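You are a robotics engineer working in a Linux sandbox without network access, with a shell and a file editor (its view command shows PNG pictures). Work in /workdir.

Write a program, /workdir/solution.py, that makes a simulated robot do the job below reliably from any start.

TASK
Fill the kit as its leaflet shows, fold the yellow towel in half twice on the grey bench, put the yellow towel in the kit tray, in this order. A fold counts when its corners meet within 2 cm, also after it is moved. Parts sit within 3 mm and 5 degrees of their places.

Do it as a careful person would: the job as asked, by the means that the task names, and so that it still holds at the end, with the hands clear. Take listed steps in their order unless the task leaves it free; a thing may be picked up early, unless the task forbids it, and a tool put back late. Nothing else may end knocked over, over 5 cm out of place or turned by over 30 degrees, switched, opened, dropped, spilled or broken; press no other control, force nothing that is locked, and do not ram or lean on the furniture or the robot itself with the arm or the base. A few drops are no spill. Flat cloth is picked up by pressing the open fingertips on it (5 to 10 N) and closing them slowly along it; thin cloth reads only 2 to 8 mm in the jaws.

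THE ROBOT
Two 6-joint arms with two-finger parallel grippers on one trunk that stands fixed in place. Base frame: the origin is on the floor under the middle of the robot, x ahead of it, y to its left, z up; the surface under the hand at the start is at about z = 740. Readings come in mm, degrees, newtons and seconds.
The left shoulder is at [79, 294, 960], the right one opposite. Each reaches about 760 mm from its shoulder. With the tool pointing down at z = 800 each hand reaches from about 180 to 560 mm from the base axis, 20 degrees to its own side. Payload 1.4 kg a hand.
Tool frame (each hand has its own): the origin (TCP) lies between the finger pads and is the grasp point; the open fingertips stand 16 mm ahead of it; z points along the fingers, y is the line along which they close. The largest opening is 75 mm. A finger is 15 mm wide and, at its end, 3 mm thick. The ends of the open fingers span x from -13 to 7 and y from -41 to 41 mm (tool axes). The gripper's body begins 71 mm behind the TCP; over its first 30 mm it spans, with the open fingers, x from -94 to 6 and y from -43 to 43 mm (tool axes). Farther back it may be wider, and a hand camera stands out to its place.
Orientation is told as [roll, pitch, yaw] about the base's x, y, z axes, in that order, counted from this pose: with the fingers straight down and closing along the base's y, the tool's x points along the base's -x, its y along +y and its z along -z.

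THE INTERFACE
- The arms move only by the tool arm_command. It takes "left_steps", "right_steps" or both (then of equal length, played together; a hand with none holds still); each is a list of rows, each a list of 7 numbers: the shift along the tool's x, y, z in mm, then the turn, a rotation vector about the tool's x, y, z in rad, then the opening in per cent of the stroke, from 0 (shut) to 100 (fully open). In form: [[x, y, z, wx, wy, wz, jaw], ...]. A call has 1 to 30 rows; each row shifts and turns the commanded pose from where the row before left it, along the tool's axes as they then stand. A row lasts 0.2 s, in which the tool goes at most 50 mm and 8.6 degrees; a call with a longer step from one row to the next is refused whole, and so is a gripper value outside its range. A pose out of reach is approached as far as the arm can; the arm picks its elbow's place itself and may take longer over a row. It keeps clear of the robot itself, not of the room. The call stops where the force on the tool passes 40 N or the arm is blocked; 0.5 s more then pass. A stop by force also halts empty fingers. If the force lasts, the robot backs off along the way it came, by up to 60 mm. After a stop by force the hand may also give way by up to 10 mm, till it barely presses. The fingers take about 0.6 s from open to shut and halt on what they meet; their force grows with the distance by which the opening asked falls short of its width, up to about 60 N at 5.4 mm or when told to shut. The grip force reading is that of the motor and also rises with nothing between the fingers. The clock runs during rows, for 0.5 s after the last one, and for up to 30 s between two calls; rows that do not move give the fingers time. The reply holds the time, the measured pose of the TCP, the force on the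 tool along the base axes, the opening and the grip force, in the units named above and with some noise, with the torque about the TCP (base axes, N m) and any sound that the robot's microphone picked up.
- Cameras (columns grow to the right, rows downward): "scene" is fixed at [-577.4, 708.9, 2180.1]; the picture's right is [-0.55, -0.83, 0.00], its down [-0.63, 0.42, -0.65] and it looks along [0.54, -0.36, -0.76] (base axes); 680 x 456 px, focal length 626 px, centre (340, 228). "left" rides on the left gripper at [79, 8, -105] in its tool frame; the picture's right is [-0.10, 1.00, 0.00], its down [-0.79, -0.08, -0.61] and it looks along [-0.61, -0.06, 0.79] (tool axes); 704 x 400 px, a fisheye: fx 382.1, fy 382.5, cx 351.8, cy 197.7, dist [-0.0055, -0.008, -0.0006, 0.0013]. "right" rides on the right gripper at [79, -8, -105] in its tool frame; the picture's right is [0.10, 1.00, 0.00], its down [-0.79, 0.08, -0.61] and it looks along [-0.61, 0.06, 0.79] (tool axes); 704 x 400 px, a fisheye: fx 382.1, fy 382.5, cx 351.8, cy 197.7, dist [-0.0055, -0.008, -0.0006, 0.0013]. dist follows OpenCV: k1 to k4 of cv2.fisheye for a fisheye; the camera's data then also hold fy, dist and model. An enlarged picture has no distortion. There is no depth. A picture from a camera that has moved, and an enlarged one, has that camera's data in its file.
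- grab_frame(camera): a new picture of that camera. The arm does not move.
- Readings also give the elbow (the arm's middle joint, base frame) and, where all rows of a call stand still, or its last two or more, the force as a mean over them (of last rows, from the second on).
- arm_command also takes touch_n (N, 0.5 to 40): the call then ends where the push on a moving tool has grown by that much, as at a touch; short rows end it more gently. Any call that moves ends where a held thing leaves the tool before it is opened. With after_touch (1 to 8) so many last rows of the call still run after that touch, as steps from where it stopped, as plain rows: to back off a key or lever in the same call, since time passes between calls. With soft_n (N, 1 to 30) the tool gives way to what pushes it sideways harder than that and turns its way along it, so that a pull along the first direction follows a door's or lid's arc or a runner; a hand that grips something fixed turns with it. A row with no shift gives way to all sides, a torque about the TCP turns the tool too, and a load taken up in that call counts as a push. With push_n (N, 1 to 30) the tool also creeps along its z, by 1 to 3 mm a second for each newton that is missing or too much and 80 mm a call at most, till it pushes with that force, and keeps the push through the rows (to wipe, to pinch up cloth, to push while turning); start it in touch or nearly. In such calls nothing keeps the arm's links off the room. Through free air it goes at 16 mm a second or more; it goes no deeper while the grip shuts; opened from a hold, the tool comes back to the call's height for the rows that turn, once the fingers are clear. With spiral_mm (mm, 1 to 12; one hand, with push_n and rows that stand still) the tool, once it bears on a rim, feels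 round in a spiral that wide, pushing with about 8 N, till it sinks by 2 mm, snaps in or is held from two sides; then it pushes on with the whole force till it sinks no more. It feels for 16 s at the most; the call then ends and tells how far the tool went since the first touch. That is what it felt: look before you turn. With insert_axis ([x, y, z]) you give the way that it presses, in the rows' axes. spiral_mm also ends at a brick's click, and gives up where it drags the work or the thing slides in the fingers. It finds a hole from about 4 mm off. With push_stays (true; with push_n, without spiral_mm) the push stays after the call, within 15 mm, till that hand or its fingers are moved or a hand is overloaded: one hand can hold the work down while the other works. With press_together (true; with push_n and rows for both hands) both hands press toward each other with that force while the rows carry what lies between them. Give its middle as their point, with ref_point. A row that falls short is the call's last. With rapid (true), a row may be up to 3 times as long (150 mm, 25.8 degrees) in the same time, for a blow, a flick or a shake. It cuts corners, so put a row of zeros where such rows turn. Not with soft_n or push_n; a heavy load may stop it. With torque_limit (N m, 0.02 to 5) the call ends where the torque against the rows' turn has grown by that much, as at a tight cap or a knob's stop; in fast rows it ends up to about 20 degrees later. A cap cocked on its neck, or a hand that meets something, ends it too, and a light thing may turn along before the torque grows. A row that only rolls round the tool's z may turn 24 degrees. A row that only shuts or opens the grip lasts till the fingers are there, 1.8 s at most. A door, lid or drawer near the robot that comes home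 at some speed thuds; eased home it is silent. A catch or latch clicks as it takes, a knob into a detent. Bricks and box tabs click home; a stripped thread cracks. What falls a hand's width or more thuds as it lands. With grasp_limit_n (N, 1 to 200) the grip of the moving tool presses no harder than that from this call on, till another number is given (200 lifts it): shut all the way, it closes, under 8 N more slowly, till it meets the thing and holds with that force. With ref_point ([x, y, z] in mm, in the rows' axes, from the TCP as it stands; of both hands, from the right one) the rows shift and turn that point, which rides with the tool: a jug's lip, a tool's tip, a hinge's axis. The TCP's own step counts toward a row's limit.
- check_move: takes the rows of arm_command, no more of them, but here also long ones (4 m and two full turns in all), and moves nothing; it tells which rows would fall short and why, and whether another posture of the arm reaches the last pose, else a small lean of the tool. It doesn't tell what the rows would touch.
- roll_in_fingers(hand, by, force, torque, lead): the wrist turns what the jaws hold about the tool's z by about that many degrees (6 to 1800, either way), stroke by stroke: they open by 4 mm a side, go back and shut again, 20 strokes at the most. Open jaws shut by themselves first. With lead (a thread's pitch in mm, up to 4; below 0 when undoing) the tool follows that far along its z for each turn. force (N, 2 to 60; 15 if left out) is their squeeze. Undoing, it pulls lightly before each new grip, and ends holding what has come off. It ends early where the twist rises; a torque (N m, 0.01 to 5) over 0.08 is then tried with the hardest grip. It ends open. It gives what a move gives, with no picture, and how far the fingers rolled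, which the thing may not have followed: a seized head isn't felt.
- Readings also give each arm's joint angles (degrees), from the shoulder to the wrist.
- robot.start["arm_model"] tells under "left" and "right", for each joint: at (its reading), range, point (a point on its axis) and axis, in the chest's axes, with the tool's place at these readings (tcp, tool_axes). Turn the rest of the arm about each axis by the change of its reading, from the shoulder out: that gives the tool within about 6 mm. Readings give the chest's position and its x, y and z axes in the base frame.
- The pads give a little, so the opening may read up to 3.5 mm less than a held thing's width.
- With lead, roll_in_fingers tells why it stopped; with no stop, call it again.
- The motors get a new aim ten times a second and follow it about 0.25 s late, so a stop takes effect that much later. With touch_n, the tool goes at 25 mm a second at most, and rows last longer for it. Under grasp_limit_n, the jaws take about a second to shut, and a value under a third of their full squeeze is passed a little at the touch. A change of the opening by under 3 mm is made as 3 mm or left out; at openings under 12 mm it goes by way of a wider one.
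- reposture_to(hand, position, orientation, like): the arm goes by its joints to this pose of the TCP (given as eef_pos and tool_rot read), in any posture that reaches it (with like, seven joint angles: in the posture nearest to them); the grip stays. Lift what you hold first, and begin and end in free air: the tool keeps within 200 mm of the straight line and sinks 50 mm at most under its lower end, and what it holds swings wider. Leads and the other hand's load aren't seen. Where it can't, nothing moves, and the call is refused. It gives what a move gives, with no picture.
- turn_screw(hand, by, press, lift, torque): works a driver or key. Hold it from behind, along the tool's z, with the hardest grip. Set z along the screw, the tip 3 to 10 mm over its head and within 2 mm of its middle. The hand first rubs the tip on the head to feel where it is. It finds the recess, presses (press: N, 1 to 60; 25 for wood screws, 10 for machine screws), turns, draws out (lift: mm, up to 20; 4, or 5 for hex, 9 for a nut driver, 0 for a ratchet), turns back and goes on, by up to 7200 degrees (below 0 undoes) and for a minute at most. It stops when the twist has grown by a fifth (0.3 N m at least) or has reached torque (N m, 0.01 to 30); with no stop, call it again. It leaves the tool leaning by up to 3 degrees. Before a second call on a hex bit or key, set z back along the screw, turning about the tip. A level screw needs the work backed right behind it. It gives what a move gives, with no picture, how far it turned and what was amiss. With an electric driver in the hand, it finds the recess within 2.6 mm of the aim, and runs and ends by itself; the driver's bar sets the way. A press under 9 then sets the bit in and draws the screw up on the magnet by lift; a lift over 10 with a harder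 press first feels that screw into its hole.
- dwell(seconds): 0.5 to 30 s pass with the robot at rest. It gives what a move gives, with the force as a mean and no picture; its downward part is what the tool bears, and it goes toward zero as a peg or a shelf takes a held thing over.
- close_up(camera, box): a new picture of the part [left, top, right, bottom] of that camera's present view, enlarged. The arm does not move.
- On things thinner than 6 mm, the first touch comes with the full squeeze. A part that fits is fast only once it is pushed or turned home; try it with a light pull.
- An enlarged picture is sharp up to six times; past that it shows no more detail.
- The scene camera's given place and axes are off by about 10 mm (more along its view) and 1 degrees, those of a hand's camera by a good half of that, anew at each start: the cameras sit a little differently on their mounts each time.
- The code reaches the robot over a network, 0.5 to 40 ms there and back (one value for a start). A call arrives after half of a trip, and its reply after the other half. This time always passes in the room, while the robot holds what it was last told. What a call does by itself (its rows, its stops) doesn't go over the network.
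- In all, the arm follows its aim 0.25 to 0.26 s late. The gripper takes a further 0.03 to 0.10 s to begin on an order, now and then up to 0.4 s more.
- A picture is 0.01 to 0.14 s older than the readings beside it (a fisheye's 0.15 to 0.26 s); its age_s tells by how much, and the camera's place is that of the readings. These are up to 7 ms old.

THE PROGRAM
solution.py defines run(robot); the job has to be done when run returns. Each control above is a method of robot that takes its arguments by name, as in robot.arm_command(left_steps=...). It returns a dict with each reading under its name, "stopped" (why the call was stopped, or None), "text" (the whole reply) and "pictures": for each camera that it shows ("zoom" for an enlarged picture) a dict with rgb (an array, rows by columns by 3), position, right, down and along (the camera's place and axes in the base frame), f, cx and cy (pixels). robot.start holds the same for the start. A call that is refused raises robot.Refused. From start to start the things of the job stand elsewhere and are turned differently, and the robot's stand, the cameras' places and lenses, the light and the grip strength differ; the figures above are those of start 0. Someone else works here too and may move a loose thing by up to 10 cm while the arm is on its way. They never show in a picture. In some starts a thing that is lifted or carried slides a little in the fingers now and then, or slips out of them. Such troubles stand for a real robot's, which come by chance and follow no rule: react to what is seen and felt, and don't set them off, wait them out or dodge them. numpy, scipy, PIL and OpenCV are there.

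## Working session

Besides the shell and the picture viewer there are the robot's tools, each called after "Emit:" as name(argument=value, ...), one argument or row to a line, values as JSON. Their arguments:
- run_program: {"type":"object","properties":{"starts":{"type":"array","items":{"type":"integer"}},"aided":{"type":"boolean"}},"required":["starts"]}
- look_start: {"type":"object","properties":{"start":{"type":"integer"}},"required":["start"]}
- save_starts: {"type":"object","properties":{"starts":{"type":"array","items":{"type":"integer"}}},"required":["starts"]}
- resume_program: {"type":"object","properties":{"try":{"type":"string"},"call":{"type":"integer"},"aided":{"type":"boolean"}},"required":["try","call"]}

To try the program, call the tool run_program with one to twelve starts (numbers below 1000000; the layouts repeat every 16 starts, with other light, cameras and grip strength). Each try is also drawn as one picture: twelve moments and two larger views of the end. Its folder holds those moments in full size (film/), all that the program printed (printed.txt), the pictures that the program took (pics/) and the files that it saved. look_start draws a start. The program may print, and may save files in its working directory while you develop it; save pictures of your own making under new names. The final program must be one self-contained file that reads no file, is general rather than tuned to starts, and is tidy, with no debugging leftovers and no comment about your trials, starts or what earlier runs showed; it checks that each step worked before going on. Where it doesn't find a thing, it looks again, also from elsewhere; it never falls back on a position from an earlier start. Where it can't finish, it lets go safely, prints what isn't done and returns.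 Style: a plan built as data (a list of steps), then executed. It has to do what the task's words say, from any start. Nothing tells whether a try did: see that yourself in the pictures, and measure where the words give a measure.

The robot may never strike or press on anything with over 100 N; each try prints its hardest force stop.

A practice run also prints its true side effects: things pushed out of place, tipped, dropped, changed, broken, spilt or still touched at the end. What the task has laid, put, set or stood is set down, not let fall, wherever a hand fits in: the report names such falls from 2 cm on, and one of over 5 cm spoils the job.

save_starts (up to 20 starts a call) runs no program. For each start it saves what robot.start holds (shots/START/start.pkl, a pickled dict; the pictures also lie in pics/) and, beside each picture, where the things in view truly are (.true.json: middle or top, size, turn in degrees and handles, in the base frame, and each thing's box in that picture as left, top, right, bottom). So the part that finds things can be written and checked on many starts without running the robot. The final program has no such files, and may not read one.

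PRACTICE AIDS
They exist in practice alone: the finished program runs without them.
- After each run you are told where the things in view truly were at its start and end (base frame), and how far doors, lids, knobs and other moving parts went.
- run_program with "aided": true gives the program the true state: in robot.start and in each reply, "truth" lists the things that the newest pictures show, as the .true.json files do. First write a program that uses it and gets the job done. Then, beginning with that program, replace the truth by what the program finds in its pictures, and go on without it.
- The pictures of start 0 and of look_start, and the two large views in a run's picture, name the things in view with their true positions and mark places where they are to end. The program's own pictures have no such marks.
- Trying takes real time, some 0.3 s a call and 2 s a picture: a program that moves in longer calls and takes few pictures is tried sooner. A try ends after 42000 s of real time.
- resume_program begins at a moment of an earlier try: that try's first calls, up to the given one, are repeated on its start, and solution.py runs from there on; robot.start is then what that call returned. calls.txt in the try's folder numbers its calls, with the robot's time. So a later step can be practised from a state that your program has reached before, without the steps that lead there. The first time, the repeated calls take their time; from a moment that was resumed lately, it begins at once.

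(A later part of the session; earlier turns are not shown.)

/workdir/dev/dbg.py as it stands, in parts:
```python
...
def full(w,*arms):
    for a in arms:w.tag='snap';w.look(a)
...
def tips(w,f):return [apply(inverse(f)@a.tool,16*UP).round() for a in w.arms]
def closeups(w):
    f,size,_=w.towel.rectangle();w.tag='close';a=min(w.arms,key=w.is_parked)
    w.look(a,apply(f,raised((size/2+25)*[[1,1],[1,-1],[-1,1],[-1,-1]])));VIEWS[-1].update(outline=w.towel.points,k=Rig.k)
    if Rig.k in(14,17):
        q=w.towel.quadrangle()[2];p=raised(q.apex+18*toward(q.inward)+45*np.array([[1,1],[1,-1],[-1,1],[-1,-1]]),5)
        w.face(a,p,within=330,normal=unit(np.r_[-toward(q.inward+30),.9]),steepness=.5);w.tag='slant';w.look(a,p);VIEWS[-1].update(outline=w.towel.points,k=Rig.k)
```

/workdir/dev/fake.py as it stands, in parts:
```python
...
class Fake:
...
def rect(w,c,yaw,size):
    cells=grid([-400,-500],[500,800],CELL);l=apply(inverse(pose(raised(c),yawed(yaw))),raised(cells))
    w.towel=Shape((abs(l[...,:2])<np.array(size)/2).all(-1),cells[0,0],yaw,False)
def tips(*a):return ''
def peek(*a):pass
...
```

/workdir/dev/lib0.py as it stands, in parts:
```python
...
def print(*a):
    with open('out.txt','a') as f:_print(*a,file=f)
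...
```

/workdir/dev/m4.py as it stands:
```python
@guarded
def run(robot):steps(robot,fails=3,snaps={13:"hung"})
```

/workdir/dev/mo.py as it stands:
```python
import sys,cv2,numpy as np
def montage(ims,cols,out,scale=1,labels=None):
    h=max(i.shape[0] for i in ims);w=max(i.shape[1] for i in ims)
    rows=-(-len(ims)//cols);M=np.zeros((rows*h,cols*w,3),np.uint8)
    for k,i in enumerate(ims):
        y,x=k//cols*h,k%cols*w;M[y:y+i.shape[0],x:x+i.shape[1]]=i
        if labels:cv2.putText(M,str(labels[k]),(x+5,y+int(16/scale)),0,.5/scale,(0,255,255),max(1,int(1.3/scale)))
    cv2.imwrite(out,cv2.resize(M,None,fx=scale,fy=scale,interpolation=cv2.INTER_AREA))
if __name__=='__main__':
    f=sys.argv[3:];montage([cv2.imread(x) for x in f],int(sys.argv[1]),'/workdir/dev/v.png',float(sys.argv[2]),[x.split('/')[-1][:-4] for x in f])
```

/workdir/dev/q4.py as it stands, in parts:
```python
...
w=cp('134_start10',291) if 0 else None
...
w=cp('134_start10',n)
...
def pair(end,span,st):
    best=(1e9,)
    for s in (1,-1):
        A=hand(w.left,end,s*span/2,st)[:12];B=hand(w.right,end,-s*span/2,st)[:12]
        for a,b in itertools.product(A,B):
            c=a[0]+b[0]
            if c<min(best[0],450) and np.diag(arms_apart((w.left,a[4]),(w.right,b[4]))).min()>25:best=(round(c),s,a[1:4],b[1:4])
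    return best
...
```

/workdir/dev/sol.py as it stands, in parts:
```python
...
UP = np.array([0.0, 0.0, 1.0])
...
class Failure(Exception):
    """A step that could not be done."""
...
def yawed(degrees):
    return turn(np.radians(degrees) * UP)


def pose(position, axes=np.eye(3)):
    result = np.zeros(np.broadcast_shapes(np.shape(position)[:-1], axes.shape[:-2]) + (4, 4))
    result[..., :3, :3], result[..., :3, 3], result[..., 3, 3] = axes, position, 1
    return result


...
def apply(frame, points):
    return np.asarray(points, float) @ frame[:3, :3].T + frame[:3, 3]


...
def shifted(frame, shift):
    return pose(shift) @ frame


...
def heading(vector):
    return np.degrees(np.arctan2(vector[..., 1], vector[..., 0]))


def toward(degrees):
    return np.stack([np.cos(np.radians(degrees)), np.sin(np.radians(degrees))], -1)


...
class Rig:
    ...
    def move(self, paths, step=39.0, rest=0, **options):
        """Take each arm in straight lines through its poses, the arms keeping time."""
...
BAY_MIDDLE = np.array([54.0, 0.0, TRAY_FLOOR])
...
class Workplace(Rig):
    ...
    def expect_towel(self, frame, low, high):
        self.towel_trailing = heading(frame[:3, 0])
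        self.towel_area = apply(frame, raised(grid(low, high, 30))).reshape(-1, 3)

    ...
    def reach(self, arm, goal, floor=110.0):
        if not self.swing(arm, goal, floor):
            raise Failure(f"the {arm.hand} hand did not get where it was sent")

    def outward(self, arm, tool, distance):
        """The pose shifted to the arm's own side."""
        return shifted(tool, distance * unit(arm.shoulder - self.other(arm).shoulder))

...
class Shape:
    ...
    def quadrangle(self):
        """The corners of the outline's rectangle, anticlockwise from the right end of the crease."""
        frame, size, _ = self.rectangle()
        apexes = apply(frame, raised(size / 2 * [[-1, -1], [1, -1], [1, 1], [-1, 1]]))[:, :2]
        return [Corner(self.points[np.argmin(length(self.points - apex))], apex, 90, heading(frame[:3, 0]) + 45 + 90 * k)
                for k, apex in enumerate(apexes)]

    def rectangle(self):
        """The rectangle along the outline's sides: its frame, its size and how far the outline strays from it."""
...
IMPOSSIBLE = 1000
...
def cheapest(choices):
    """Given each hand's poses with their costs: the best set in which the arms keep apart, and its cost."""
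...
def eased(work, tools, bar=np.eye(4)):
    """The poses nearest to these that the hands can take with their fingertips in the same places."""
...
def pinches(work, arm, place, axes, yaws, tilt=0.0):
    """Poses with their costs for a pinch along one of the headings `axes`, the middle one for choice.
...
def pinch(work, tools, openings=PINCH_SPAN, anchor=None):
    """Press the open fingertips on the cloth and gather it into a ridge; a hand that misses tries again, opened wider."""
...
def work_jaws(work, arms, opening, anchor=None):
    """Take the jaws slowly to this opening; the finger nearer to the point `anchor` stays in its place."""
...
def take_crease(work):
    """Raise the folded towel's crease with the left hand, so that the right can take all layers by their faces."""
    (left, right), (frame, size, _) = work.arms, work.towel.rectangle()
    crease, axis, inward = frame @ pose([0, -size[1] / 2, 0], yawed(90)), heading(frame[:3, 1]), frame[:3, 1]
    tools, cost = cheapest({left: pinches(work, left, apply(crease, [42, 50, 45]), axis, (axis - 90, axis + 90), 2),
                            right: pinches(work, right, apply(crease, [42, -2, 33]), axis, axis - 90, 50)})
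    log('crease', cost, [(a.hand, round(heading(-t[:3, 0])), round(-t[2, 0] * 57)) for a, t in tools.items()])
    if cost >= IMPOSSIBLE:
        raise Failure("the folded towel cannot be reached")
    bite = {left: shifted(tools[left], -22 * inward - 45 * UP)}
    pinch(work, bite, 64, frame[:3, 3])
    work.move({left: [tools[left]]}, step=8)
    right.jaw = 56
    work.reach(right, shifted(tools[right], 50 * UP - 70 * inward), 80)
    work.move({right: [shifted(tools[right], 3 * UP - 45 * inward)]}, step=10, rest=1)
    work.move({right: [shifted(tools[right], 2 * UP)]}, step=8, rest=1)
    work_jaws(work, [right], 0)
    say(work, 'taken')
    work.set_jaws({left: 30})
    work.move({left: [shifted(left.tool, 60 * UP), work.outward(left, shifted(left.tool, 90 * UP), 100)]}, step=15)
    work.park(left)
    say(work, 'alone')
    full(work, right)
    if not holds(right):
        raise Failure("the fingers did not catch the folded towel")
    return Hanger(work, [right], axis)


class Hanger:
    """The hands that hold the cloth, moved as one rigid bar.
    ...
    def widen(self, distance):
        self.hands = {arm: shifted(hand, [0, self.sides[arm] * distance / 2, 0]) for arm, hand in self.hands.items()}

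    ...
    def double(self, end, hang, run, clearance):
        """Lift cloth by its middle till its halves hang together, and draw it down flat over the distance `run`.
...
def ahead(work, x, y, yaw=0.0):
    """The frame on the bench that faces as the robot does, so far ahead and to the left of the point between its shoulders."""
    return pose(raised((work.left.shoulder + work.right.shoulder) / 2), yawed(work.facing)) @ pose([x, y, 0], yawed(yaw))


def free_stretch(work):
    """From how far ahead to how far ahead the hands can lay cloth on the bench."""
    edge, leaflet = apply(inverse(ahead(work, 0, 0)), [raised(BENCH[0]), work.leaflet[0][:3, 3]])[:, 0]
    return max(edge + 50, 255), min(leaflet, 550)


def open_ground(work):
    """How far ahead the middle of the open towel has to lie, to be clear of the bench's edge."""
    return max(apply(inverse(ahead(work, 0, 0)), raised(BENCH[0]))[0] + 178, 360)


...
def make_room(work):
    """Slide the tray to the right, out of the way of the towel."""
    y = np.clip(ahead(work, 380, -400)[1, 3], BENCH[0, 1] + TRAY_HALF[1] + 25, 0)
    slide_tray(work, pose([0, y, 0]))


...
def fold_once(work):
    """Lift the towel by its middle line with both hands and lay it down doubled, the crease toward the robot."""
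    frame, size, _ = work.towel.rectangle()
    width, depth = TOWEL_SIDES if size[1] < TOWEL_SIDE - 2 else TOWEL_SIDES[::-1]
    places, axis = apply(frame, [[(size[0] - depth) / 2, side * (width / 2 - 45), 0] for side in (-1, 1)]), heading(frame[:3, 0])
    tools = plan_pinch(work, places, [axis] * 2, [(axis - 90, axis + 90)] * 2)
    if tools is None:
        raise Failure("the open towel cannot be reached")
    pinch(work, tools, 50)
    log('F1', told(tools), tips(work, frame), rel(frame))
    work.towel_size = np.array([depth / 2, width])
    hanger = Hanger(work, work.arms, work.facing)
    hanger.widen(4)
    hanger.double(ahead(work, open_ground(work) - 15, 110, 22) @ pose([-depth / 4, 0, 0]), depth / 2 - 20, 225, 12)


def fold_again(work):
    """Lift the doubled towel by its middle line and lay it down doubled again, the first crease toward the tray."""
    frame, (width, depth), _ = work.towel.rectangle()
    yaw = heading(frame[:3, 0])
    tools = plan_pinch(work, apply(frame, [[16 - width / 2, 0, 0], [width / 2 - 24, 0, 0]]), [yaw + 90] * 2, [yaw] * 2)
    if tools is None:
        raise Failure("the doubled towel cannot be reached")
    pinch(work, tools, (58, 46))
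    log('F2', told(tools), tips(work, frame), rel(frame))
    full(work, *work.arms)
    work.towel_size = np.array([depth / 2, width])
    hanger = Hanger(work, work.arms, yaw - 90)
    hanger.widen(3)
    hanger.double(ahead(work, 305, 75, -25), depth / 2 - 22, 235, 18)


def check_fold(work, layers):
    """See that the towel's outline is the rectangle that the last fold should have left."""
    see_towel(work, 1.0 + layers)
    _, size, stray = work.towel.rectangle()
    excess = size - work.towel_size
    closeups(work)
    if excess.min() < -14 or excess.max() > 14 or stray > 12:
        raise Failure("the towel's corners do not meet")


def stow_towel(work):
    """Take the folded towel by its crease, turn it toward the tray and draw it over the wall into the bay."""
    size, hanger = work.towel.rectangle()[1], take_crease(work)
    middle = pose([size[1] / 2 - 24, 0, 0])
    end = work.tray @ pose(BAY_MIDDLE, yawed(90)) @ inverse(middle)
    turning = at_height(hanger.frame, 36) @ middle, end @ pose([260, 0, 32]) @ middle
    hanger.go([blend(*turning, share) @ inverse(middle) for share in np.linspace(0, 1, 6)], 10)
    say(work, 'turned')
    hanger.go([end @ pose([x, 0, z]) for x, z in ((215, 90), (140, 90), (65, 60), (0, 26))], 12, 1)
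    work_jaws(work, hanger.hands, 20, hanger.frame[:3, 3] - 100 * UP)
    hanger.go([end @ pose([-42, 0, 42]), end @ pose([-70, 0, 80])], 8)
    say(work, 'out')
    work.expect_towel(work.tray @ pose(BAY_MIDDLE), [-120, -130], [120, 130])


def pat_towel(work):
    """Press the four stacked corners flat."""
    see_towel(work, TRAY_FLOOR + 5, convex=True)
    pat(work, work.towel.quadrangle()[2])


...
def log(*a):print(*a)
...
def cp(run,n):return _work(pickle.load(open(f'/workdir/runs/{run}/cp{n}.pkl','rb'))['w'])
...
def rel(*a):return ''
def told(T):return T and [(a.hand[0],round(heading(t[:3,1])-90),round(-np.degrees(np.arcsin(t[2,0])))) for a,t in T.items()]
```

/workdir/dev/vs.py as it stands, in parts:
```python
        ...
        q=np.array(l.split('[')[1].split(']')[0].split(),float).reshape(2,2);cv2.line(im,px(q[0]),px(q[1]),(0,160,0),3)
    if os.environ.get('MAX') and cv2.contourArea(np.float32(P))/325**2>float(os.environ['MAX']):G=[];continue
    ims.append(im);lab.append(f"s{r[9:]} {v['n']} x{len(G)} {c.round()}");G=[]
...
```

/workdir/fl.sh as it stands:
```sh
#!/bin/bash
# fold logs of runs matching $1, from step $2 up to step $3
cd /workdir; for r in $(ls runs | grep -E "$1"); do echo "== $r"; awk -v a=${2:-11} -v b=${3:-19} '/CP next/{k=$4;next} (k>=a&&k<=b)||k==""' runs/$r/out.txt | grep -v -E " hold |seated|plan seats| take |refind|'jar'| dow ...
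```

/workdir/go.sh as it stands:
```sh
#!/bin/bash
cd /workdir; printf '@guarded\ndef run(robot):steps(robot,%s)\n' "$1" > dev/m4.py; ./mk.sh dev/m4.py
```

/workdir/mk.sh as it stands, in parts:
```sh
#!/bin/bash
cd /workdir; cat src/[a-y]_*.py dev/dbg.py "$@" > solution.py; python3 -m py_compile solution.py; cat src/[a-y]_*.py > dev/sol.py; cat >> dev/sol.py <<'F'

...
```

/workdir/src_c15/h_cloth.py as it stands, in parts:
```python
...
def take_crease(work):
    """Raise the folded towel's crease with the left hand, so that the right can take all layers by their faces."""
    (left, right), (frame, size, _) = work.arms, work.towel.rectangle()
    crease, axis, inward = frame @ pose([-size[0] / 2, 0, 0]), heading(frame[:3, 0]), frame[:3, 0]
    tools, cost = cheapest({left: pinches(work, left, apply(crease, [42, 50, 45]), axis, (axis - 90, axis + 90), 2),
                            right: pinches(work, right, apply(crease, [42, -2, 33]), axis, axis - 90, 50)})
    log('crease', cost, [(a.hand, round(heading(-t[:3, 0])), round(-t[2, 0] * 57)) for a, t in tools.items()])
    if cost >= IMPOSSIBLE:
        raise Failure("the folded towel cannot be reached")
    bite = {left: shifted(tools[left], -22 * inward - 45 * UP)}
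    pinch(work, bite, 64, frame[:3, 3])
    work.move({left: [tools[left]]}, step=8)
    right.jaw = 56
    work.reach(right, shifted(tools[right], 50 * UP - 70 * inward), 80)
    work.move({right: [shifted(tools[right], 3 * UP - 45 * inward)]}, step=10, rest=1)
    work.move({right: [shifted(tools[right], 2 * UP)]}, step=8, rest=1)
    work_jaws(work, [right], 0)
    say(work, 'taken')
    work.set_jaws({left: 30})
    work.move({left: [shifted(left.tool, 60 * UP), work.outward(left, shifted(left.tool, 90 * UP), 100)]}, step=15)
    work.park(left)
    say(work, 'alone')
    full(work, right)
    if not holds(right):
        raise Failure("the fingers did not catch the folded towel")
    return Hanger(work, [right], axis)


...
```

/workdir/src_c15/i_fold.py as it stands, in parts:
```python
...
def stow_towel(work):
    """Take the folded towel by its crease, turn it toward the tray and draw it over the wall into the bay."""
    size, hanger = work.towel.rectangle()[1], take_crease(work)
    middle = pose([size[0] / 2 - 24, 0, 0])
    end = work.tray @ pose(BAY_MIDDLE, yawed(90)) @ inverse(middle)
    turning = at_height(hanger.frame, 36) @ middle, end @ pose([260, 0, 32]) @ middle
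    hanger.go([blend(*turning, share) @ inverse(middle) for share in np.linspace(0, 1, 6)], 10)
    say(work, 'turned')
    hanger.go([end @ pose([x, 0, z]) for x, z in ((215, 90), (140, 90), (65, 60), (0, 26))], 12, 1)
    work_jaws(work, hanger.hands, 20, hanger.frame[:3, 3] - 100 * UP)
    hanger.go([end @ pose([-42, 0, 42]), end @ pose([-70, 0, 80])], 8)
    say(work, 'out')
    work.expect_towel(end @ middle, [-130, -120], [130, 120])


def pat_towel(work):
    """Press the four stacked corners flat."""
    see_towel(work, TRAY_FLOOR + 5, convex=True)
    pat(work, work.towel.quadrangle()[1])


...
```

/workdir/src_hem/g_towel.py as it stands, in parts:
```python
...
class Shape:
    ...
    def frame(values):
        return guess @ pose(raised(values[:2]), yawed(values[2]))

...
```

View /workdir/dev/v.png

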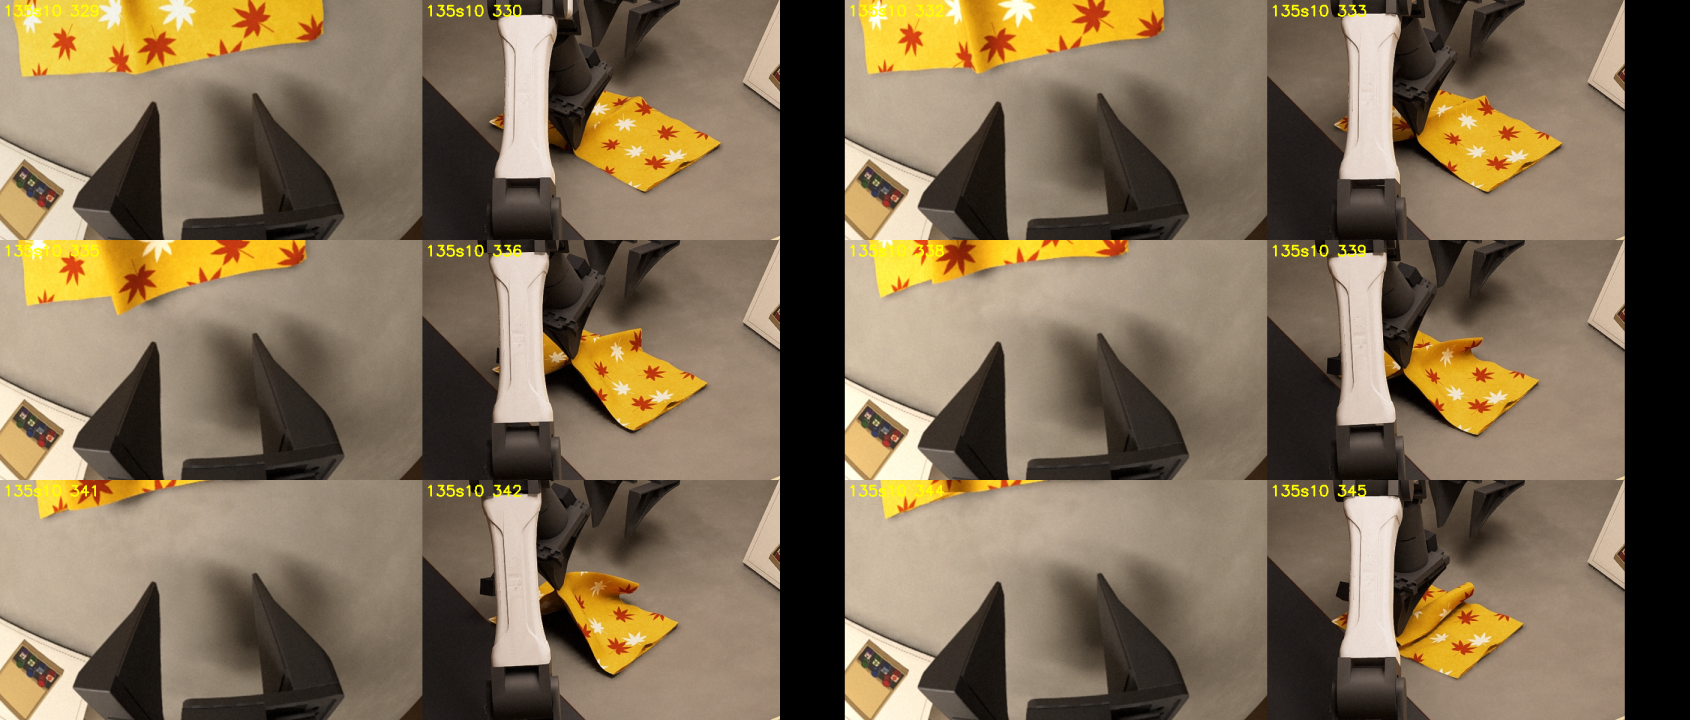

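```bash
cd /workdir/dev; cat > q5.py <<'EOF'
exec(open('q4.py').read().split("if __name__")[0])
st=((215,150,0),(140,115,5),(75,58,22),(0,9,40))
for tr,x,y in [(45,330,-60),(45,380,-60),(60,350,-60),(60,350,-120),(60,400,-100),(75,370,-120),(105,370,80),(112,380,60),(112,380,120),(120,400,40),(120,420,100),(135,420,60),(135,420,120),(150,420,60)]:
    print(tr,x,y,pair(ahead(w,x,y,tr),120,st))
print('pinch')
for b,x,y in [(22,345,110),(22,400,110),(30,370,110),(30,370,40),(30,420,110),(-22,370,-20),(-30,370,0),(-30,420,0)]:
    c=ahead(w,x,y,b);A=w.arms[::-1] if b>0 else w.arms
    t,cost=cheapest({a:pinches(w,a,p,b+90,(b,b+180)) for a,p in zip(A,apply(c,[[-85,0,70],[22,0,10]]))});print(b,x,y,round(cost),told(t))
EOF
time python3 q5.py | tail -n +3
```

```text
 [ 379.6 -396.3    0. ]] 214.0
45 330 -60 (36, 1, (-90, 40, [0, 5, 20, 40]), (-90, 10, [40, 20, 20, 40]))
45 380 -60 (40, 1, (-90, 40, [0, 5, 20, 40]), (-90, 10, [50, 30, 20, 40]))
60 350 -60 (40, 1, (-90, 40, [0, 5, 20, 40]), (-90, 10, [50, 30, 20, 40]))
60 350 -120 (38, 1, (-90, 40, [0, 5, 20, 40]), (-90, 10, [45, 25, 20, 40]))
60 400 -100 (55, 1, (-90, 45, [0, 5, 20, 20]), (-90, 5, [55, 40, 20, 40]))
75 370 -120 (44, 1, (-90, 40, [0, 5, 20, 40]), (-90, 10, [60, 40, 25, 40]))
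105 370 80 (1000000000.0,)
112 380 60 (1000000000.0,)
112 380 120 (1000000000.0,)
120 400 40 (1000000000.0,)
120 420 100 (69, -1, (-90, 5, [0, 5, 5, -10]), (-90, 5, [60, 50, 35, 40]))
135 420 60 (1000000000.0,)
135 420 120 (1000000000.0,)
150 420 60 (65, -1, (-90, 5, [0, 5, 15, 5]), (-90, 45, [0, 5, 20, 20]))
pinch
22 345 110 81 [('r', 22, 36), ('l', 22, 6)]
22 400 110 77 [('r', 22, 54), ('l', 22, -9)]
30 370 110 74 [('r', 30, 42), ('l', 30, -18)]
30 370 40 76 [('r', 30, 45), ('l', 30, -15)]
30 420 110 80 [('r', 30, 36), ('l', 30, 6)]
-22 370 -20 81 [('l', -22, 36), ('r', -22, 6)]
-30 370 0 81 [('l', -30, 36), ('r', -30, 6)]
-30 420 0 109 [('l', -30, 42), ('r', -210, 6)]
real	0m12.762s
user	0m12.804s
sys	0m0.156s
```

```bash
cd /workdir; ./ed <<'EOF'
F('h').rep('''    crease, axis, inward = frame @ pose([0, -size[1] / 2, 0], yawed(90)), heading(frame[:3, 1]), frame[:3, 1]''','''    crease, axis, inward = frame @ pose([-size[0] / 2, 0, 0]), heading(frame[:3, 0]), frame[:3, 0]''')
F('i').rep("middle = pose([size[1] / 2 - 24, 0, 0])","middle = pose([size[0] / 2 - 24, 0, 0])").rep("work.expect_towel(work.tray @ pose(BAY_MIDDLE), [-120, -130], [120, 130])","work.expect_towel(end @ middle, [-130, -120], [130, 120])").rep("quadrangle()[2])","quadrangle()[1])")
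F('dev/dbg.py').rep("q=w.towel.quadrangle()[2]","q=w.towel.quadrangle()[1]").rep("-toward(q.inward+30)","-toward(q.inward-30)")
F('i').rep("TRAY_HALF[1] + 25, 0)","TRAY_HALF[1] + 10, 0)")
F('i').rep("ahead(work, open_ground(work) - 15, 110, 22)","ahead(work, open_ground(work) / 2 + 185, 20, -20)")
F('i').sub('def fold_again(work):','def check_fold','''def fold_again(work):
    """Lift the doubled towel by its middle line and lay it down doubled again, the crease toward the tray.

    A pinch on top would catch only the upper layer of the open edge. So the left hand first lifts the crease,
    which raises a ridge through both layers, and the right hand takes that ridge without pressing on it.
    """
    (left, right), (frame, (width, depth), _) = work.arms, work.towel.rectangle()
    crease, yaw = frame @ pose([-width / 2, 0, 0]), heading(frame[:3, 0])
    tools, cost = cheapest({left: pinches(work, left, apply(crease, [-14, 0, 65]), yaw + 90, yaw),
                            right: pinches(work, right, apply(crease, [width - 52, 0, 12]), yaw + 90, yaw)})
    log('F2', round(cost), told(tools))
    if cost >= IMPOSSIBLE:
        raise Failure("the doubled towel cannot be reached")
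    pinch(work, {left: shifted(tools[left], crease[:3, :3] @ [30, 0, -65])})
    work.move({left: [shifted(tools[left], 20 * crease[:3, 0] - 15 * UP), tools[left]]}, step=8)
    log('tent', tips(work, frame)[0], rel(frame))
    right.jaw = 66
    work.reach(right, eased(work, {right: work.outward(right, shifted(tools[right], 80 * UP), 100)})[right], 120)
    work.move({right: [shifted(tools[right], 60 * UP), tools[right]]}, step=12, rest=1)
    full(work, right)
    work_jaws(work, [right], 0)
    log('ridge', right.width, tips(work, frame), rel(frame))
    full(work, right)
    if not all(map(holds, work.arms)):
        raise Failure("the fingers did not catch the cloth")
    work.towel_size = np.array([depth / 2, width])
    hanger = Hanger(work, work.arms, yaw + 90)
    hanger.widen(SPAN2)
    hanger.double(ahead(work, 350, -70, 55), depth / 2 - 26, 225, 18)


SPAN2 = 3


''')
EOF
./go.sh 'fails=3'
cat > dev/r2.py <<'EOF'
exec(open('sol.py').read());exec(open('fake.py').read())
import sys,time
for s in sys.argv[1].split(','):
    run='134_start'+s;n=[int(l.split(':')[0]) for l in open(f'../runs/{run}/out.txt') if 'CP next 11' in l][0]
    w=cp(run,n);w.robot=Fake(w);w.robot.quiet=len(sys.argv)>2;print(run,open_ground(w),free_stretch(w))
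    rect(w,ahead(w,open_ground(w),40)[:2,3],w.facing,(315,335));fold_once(w)
    c=ahead(w,open_ground(w)/2+185,20,-20);rect(w,c[:2,3],w.facing-20,(157,335));fold_again(w)
    c=ahead(w,350,-70,55)@pose([62,0,0]);rect(w,c[:2,3],w.facing+55,(168,157));stow_towel(w)
EOF
cd dev; python3 r2.py 7 | cut -c1-130 | tail -n +9;python3 r2.py 1,10,4 q | grep -E "start|F2|crease"
```

```text
pinch ('r', 50, np.float64(0.4), np.float64(0.4), 4) ('l', 50, np.float64(0.5), np.float64(0.5), 4)
F1 [('r', 89, 0), ('l', 89, 0)]  
13 apart 38 | [-19 163 166] (89, 0) sl 14 rm 7 | [-22 -85 166] (89, 0) sl 18 rm 6
12 apart 37 | [143  81 148] (69, 0) sl 16 rm 10 | [  55 -150  148] (69, 0) sl 14 rm 10
-- hung
24 apart 37 | [-72 164   6] (69, 0) sl 18 rm 8 | [-159  -71    5] (69, -1) sl 10 rm 8
-- laid
2 apart 47 | [-72 164   6] (69, 0) sl 30 rm 8 | [-159  -71    5] (69, -1) sl 61 rm 10
4 apart 43 | [-104  176   35] (69, 0) sl 21 rm 10 | [-191  -59   36] (69, 0) sl 55 rm 10
8 apart 43 | [-85 217 109] (70, 0) sl 28 rm 10 | [-204 -100  109] (69, 0) sl 36 rm 10
2 apart 91 | [-85 217 109] (70, 0) sl 33 rm 10 | [-204 -100  109] (69, 0) sl 36 rm 10
-- free
F2 82 [('l', -21, 33), ('r', -21, 9)]
27 apart 90 | [-85 217 109] (70, 0) sl 33 rm 10 | [-305 -571  207] (-66, 0) sl 16 rm 10
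20 apart 377 | [-98  41  85] (-21, 33) sl 32 rm 10 | [-305 -571  207] (-66, 0) sl 16 rm 10
3 apart 379 | [-99  41  55] (-21, 33) sl 58 rm 10 | [-305 -571  207] (-66, 0) sl 16 rm 10
4 apart 382 | [-99  42  12] (-21, 33) sl 56 rm 10 | [-305 -571  207] (-66, 0) sl 16 rm 10
2 apart 388 | [-99  42   1] (-21, 33) sl 55 rm 7 | [-305 -571  207] (-66, 0) sl 16 rm 10
9 apart 390 | [-105   45   -3] (-21, 31) sl 55 rm 3 | [-305 -571  207] (-66, 0) sl 16 rm 10
15 apart 390 | [-105   45   -3] (-21, 31) sl 55 rm 3 | [-305 -571  207] (-66, 0) sl 16 rm 10
pinch ('l', 58, np.float64(0.4), np.float64(0.4), 4)
14 apart 371 | [-127   52   69] (-21, 33) sl 51 rm 3 | [-305 -571  207] (-66, 0) sl 16 rm 10
134_start1 360 (255, 550)
F2 82 [('l', -20, 33), ('r', -20, 9)]Traceback (most recent call last):
  File "/workdir/dev/r2.py", line 7, in <module>
    c=ahead(w,open_ground(w)/2+185,20,-20);rect(w,c[:2,3],w.facing-20,(157,335));fold_again(w)
                                                                                 ~~~~~~~~~~^^^
  File "<string>", line 2119, in fold_again
IndexError: string index out of range
Traceback (most recent call last):
  File "/workdir/dev/r2.py", line 7, in <module>
    c=ahead(w,open_ground(w)/2+185,20,-20);rect(w,c[:2,3],w.facing-20,(157,335));fold_again(w)
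                                                                                 ~~~~~~~~~~^^^
  File "<string>", line 2119, in fold_again
IndexError: string index out of range
```

```bash
cd /workdir/dev; sed -i "s/^def tips(\*a):return ''/def tips(*a):return ['','']/" fake.py; python3 r2.py 7 | cut -c1-130 | sed -n '/^tent/,$p' | awk 'NR<18||/crease/||/sl -|rm -/';python3 r2.py 1,10,4 q | grep -E "start|F2|crease"; cd ..; ./fl.sh '^134' 11 12 'free|FAIL|cal|real|pinch|laid|shape|RESYNC' 150 | sed -E 's/F1 \[.*\]\] \[\[/F1 [[/; s/hung [^[]*/hung /' | grep -v == | cut -d' ' -f2- | paste - - | sed 's/\t/ /' 
```

```text
tent  
22 apart 38 | [-127   52   69] (-21, 33) sl 51 rm 10 | [-16 -90  88] (-21, 9) sl 15 rm 10
15 apart -18 | [-127   52   69] (-21, 33) sl 51 rm 10 | [-17  10   8] (-21, 9) sl 1 rm -1
16 apart 20 | [-127   52   69] (-21, 33) sl 51 rm 10 | [-17  10   8] (-21, 9) sl 13 rm 10
ridge 4 ['', ''] 
16 apart -2 | [-127   53  175] (-21, 33) sl 50 rm 10 | [-14   9 176] (-20, 7) sl 28 rm 10
12 apart 40 | [  2 148 157] (-35, 33) sl 59 rm 10 | [ 99  78 156] (-35, 6) sl 35 rm 10
-- hung
30 apart -7 | [-131  -36    7] (-35, 25) sl 33 rm 6 | [ -32 -108    7] (-35, 9) sl 23 rm 10
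-- laid
2 apart 41 | [-131  -36    7] (-35, 25) sl 41 rm 6 | [ -32 -108    7] (-35, 9) sl 32 rm 10
4 apart 40 | [-151  -65   33] (-35, 25) sl 40 rm 4 | [ -51 -136   36] (-35, 9) sl 33 rm 10
11 apart -1 | [-187  -40  114] (-35, 33) sl 46 rm -0 | [ -16 -160  109] (-35, 9) sl 29 rm 10
2 apart 51 | [-187  -40  114] (-35, 33) sl 62 rm 10 | [ -16 -160  109] (-35, 9) sl 29 rm 10
-- free
crease 48.831519444285966 [('left', -36, 23), ('right', -36, 0)]
21 apart 50 | [-187  -40  114] (-35, 33) sl 62 rm 10 | [-306 -568  205] (-66, 0) sl 16 rm 10
134_start1 360 (255, 550)
F2 82 [('l', -20, 33), ('r', -20, 9)]
crease 47.73578913460934 [('left', -36, 23), ('right', -35, 0)]
134_start10 360 (255, 550)
F2 83 [('l', -20, 33), ('r', -20, 9)]
crease 48.70051833888684 [('left', -36, 23), ('right', -35, 0)]
134_start4 360 (255, 550)
F2 82 [('l', -20, 33), ('r', -20, 9)]
crease 47.71586800157822 [('left', -35, 23), ('right', -35, 0)]
F1 [[-138,170,1],[128,163,5],[124,-171,1],[-125,-137,1]] hung [[45,325,10],[53,320,8],[188,19,17],[167,37,21]]
F1 [[131,-171,1],[-134,-162,11],[-139,163,1],[126,164,1]] hung [[198,15,21],[162,16,7],[67,317,10],[92,313,6]]
F1 [[148,152,1],[138,-160,1],[-152,-157,3],[-122,142,1]] hung [[61,291,4],[202,16,16],[180,24,1],[84,306,36]]
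F1 [[-128,176,1],[139,161,1],[132,-163,1],[-135,-153,1]] hung [[177,164,15],[171,178,11],[42,470,1],[45,467,5]]
F1 [[-141,164,1],[127,156,6],[130,-165,1],[-122,-152,1]] hung [[192,72,18],[152,72,7],[-17,323,24],[87,367,33]]
F1 [[147,159,1],[139,-157,3],[-153,-153,1],[-142,155,1]] hung [[87,410,1],[222,129,14],[204,119,7],[89,400,8]]
F1 [[-137,167,1],[126,158,12],[132,-169,1],[-121,-145,1]] hung [[84,421,7],[106,415,9],[217,111,14],[213,132,17]]
F1 [[141,156,2],[141,-153,1],[-154,-150,7],[-148,155,1]] hung [[47,363,8],[146,77,5],[141,70,3],[47,358,9]]
F1 [[129,-171,3],[-140,-164,2],[-137,168,1],[130,160,12]] hung [[169,59,37],[143,62,11],[47,380,14],[65,370,14]]
F1 [[-135,169,2],[129,166,2],[130,-163,2],[-137,-158,12]] hung [[184,68,13],[164,68,9],[41,365,2],[60,368,3]]
F1 [[-151,-160,4],[-155,148,3],[141,157,1],[140,-157,1]] hung [[46,414,4],[167,133,6],[155,123,1],[46,405,6]]
F1 [[136,166,1],[-118,144,1],[-134,-169,1],[128,-163,12]] hung [[48,425,6],[48,411,19],[173,116,6],[179,128,16]]
wad 6.5 F1 [[-146,172,1],[122,161,12],[130,-167,1],[-124,-144,1]]
hung [[248,178,14],[173,214,4],[93,467,10],[106,454,21]] F1 [[131,-165,3],[-138,-156,10],[-116,177,2],[134,167,3]]
hung [[229,137,12],[207,128,8],[99,441,25],[151,381,25]] wad 2.2
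F1 [[-148,-161,1],[-147,142,9],[143,161,5],[144,-150,10]] hung [[209,120,21],[85,397,9],[94,429,10],[181,138,1]]
F1 [[-139,163,8],[128,170,2],[132,-165,9],[-131,-168,11]] hung [[195,217,18],[159,211,8],[36,507,3],[58,510,5]]
REACH ['left hand o: row 4 row 4: the arm would meet the other arm; short by 8.0 mm and 7.0 degrees'] [[37,-76,124,37,4,-34],[-56,-64,123,-4,-22, F1 [[133,-168,1],[-132,-165,12],[-133,169,1],[131,163,1]]
hung [[178,10,14],[155,21,6],[36,326,28],[56,315,18]] 
```

```bash
cd /workdir/dev; sed -i "s/    if os.environ.get('MAX')/    if os.environ.get('MIN') and cv2.contourArea(np.float32(P))\/325**2<float(os.environ['MIN']):G=[];continue\n    if os.environ.get('MAX')/" vs.py; MIN=0.8 python3 vs.py '^134_start(0|1|11|12)$' 9 0.5 0,45
```

```text
(no output)
```

View /workdir/dev/v.png

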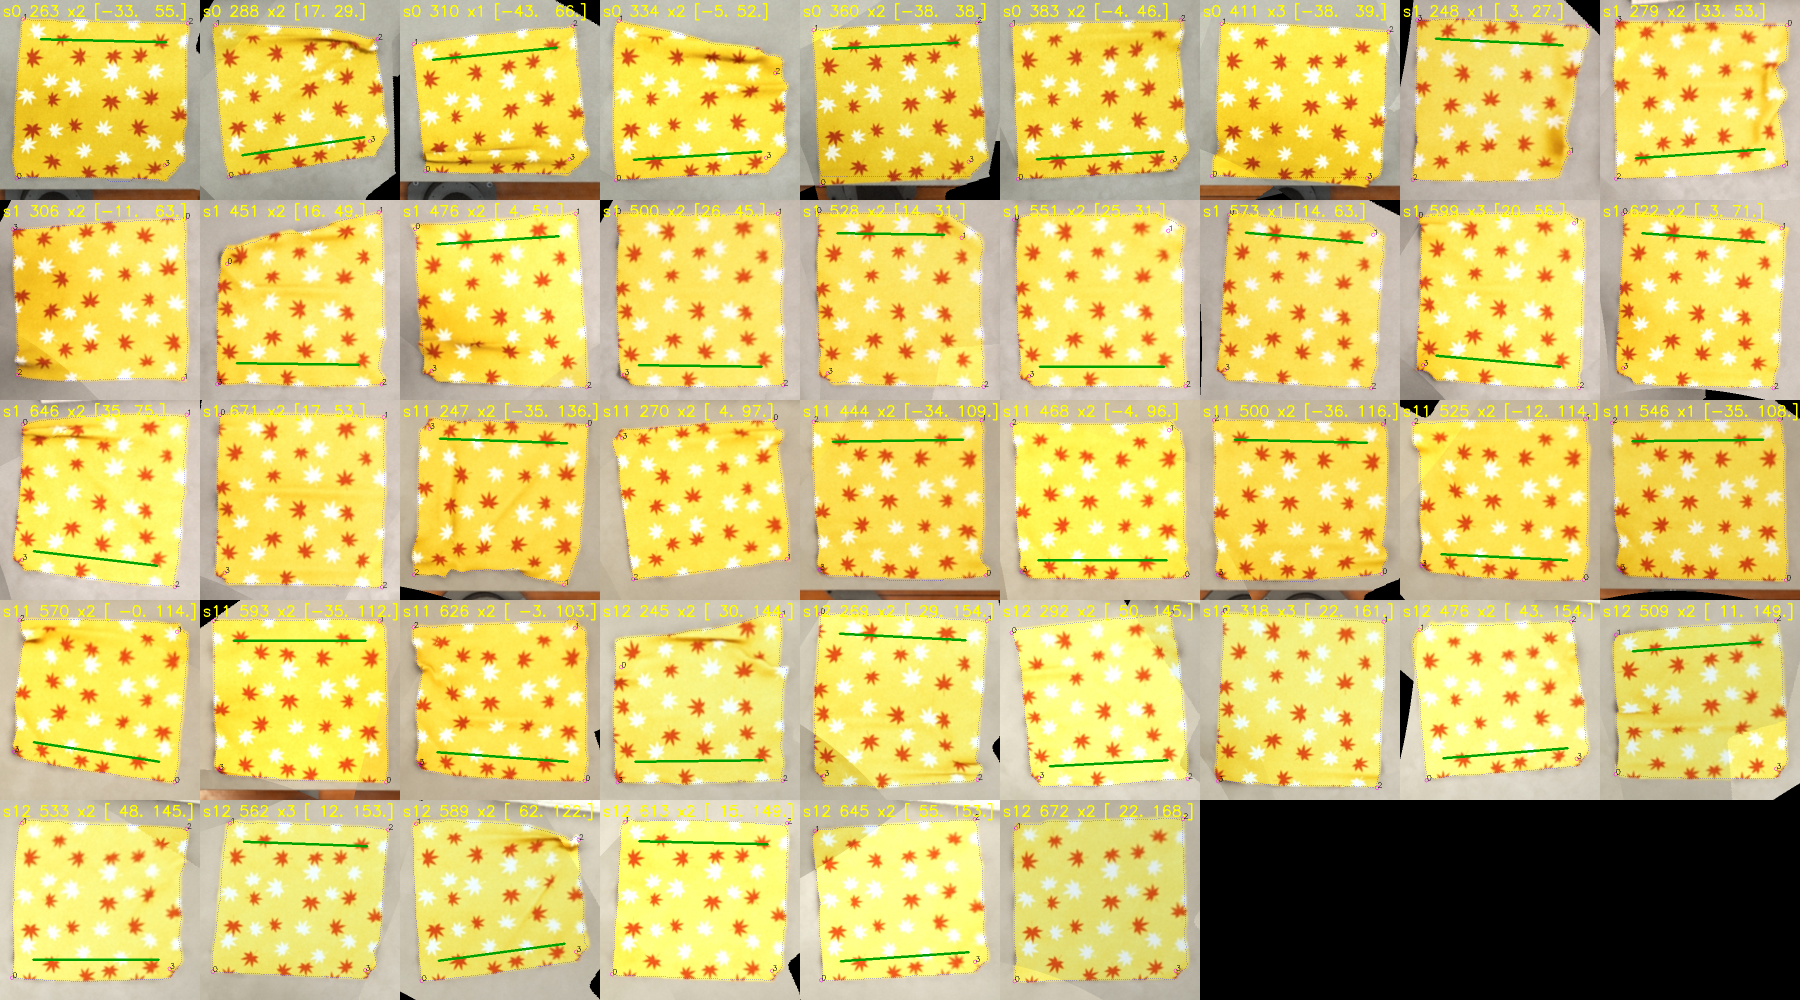

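```bash
cd /workdir; p(){ echo "== $1"; awk -F: -v a=$2 -v b=$3 '$1>=a&&$1<=b' runs/134_start$1/out.txt | grep -E " (shape|pair|pinch|hung|laid|open|release|wad) " | sed 's/\.\([] ,]\)/\1/g; s/, /,/g' | cut -c1-140; }; p 0 238 263; p 12 245 269; p 1 451 476; p 11 247 270; p 11 420 444; cd dev; python3 - <<'EOF'
import re,glob,numpy as np
# height of held corners relative to the tips when hung
L=[]
for f in glob.glob('../runs/134_*/out.txt'):
    sh=0;k=0
    for l in open(f):
        w=l.split()
        if 'CP next' in l:k=int(w[3])
        if ' shape ' in l:sh=float(w[2])
        if ' hung ' in l and sh>.85 and k==10:
            z=np.mean([float(x) for x in re.findall(r'z(\d+)',l)]);c=np.array(eval(w[-1]));L+=list(np.sort(c[:,2])[2:]-z)
print(np.sort(L).round().astype(int))
EOF
```

```text
== 0
238: shape 0.64 [77 60] -136 [259 313] 85 [[-126,79,1],[131,235,4],[47,112,1],[97,-114,1]]
238: pair [-74 79 100 -95] 246 45 ['l',80,0,'r',-10,12]
246: pinch 'l',58,0.3,-0.4,2.6 'r',58,-0.5,-0.6,13.4
247: wad 2.4
249: release 31 ['l',35,0,'r',-54,0]
250: hung 2.5/12.2N z304 2.4/31.8N z301 [[209,152,282],[211,208,61],[229,-108,61],[231,-68,290]]
251: laid 2.5/11.6N z34 2.4/31.5N z34 [[-138,154,16],[130,201,6],[119,-122,1],[-118,-63,3]]
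254: open 74.6/0.2N z3 74.6/0.3N z1 [[-186,218,1],[127,207,5],[119,-117,1],[-160,-71,4]]
263: shape 0.95 [-32 54] -1 [307 331] 18 [26,1,8,3] [[-186,219,1],[126,207,6],[118,-117,1],[-160,-71,4]]
263: pair [81 -74 87 172] 246 179 ['r',54,9,'l',-56,3]
== 12
245: shape 0.83 [19 148] -179 [280 309] 25 [17,6,7,-1] [[91,290,1],[186,-5,2],[-119,-8,1],[-121,297,1]]
245: pair [-84 264 -81 30] 234 1 ['l',56,0,'r',-54,0]
252: pinch 'l',58,0.5,0.9,3.6 'r',58,-0.6,-0.7,2.6
254: release 38 ['l',55,-3,'r',-55,0]
255: hung 3.1/8.6N z299 2.6/12.4N z305 [[265,338,60],[255,27,27],[270,31,294],[268,270,279]]
256: laid 3.1/9.7N z30 2.6/12.1N z36 [[190,307,5],[185,-6,3],[-80,21,21],[-73,269,4]]
259: open 74.6/0.1N z7 75.0/0.0N z3 [[189,305,5],[181,-9,2],[-107,2,1],[-104,295,0]]
269: shape 0.92 [26 157] -3 [321 311] 18 [19,2,5,20] [[192,304,5],[178,-10,2],[-120,8,1],[-113,297,1]]
269: pair [142 31 154 268] 237 177 ['r',52,12,'l',-58,6]
== 1
451: shape 0.85 [11 49] 179 [311 310] 48 [[85,187,1],[182,-99,8],[-143,-105,1],[-143,206,1]]
451: pair [-103 169 -106 -62] 231 -1 ['l',54,0,'r',-56,0]
460: pinch 'l',58,0.3,-0.4,2.5 'r',58,-0.3,0.7,2.3
462: release 41 ['l',56,-6,'r',-55,0]
463: hung 2.5/11.1N z305 2.3/11.9N z303 [[249,230,81],[255,-76,37],[223,-88,287],[248,167,269]]
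464: laid 2.5/12.2N z35 2.3/11.3N z34 [[166,207,12],[176,-103,9],[-96,-92,8],[-87,161,1]]
467: open 74.5/0.1N z4 74.8/0.0N z3 [[143,216,12],[172,-94,9],[-165,-112,1],[-129,190,1]]
476: shape 0.94 [-4 49] 4 [324 313] 23 [1,1,1,31] [[141,215,12],[170,-95,9],[-164,-116,1],[-132,183,1]]
476: pair [127 -62 112 172] 234 184 ['r',59,12,'l',-51,0]
== 11
247: shape 0.88 [-34 136] -3 [300 319] 18 [19,1,15,2] [[110,-32,6],[-198,12,6],[-179,302,1],[103,272,1]]
247: pair [75 7 84 253] 246 178 ['r',53,24,'l',-57,12]
254: pinch 'r',58,-0.0,0.2,2.4 'l',58,0.4,1.1,2.7
256: release 67 ['r',57,30,'l',-54,21]
257: hung 2.7/11.9N z306 2.4/12.6N z310 [[-242,-37,287],[-262,-26,48],[-267,286,72],[-245,226,290]]
258: laid 2.7/12.3N z34 2.4/12.7N z37 [[84,-35,15],[-156,-47,6],[-160,271,1],[83,228,14]]
261: open 74.7/0.1N z6 74.4/0.1N z4 [[145,-64,0],[-118,-81,6],[-159,235,1],[135,258,0]]
270: shape 0.94 [10 91] -173 [301 330] 13 [6,5,8,14] [[170,-53,1],[-117,-81,6],[-159,235,1],[132,258,1]]
== 11
427: pinch 'l',58,-0.2,-0.2,3.0 'r',58,-0.6,1.2,3.9
429: release 33 ['l',53,0,'r',-57,0]
430: hung 3.0/13.5N z302 3.6/9.5N z301 [[207,-38,290],[217,-31,78],[243,297,103],[196,246,298]]
431: laid 3.0/13.0N z30 3.3/9.6N z30 [[-129,-40,13],[123,-49,1],[118,279,1],[-134,245,29]]
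434: open 74.7/0.1N z6 74.4/0.1N z4 [[-175,-66,1],[123,-51,1],[119,279,1],[-161,265,12]]
444: shape 0.96 [-34 111] 1 [310 329] 13 [3,5,2,19] [[-181,-60,3],[123,-51,1],[120,279,1],[-170,267,16]]
444: pair [84 -14 81 241] 255 181 ['r',56,24,'l',-54,12]Traceback (most recent call last):
  File "<stdin>", line 11, in <module>
IndexError: too many indices for array: array is 0-dimensional, but 2 were indexed
```

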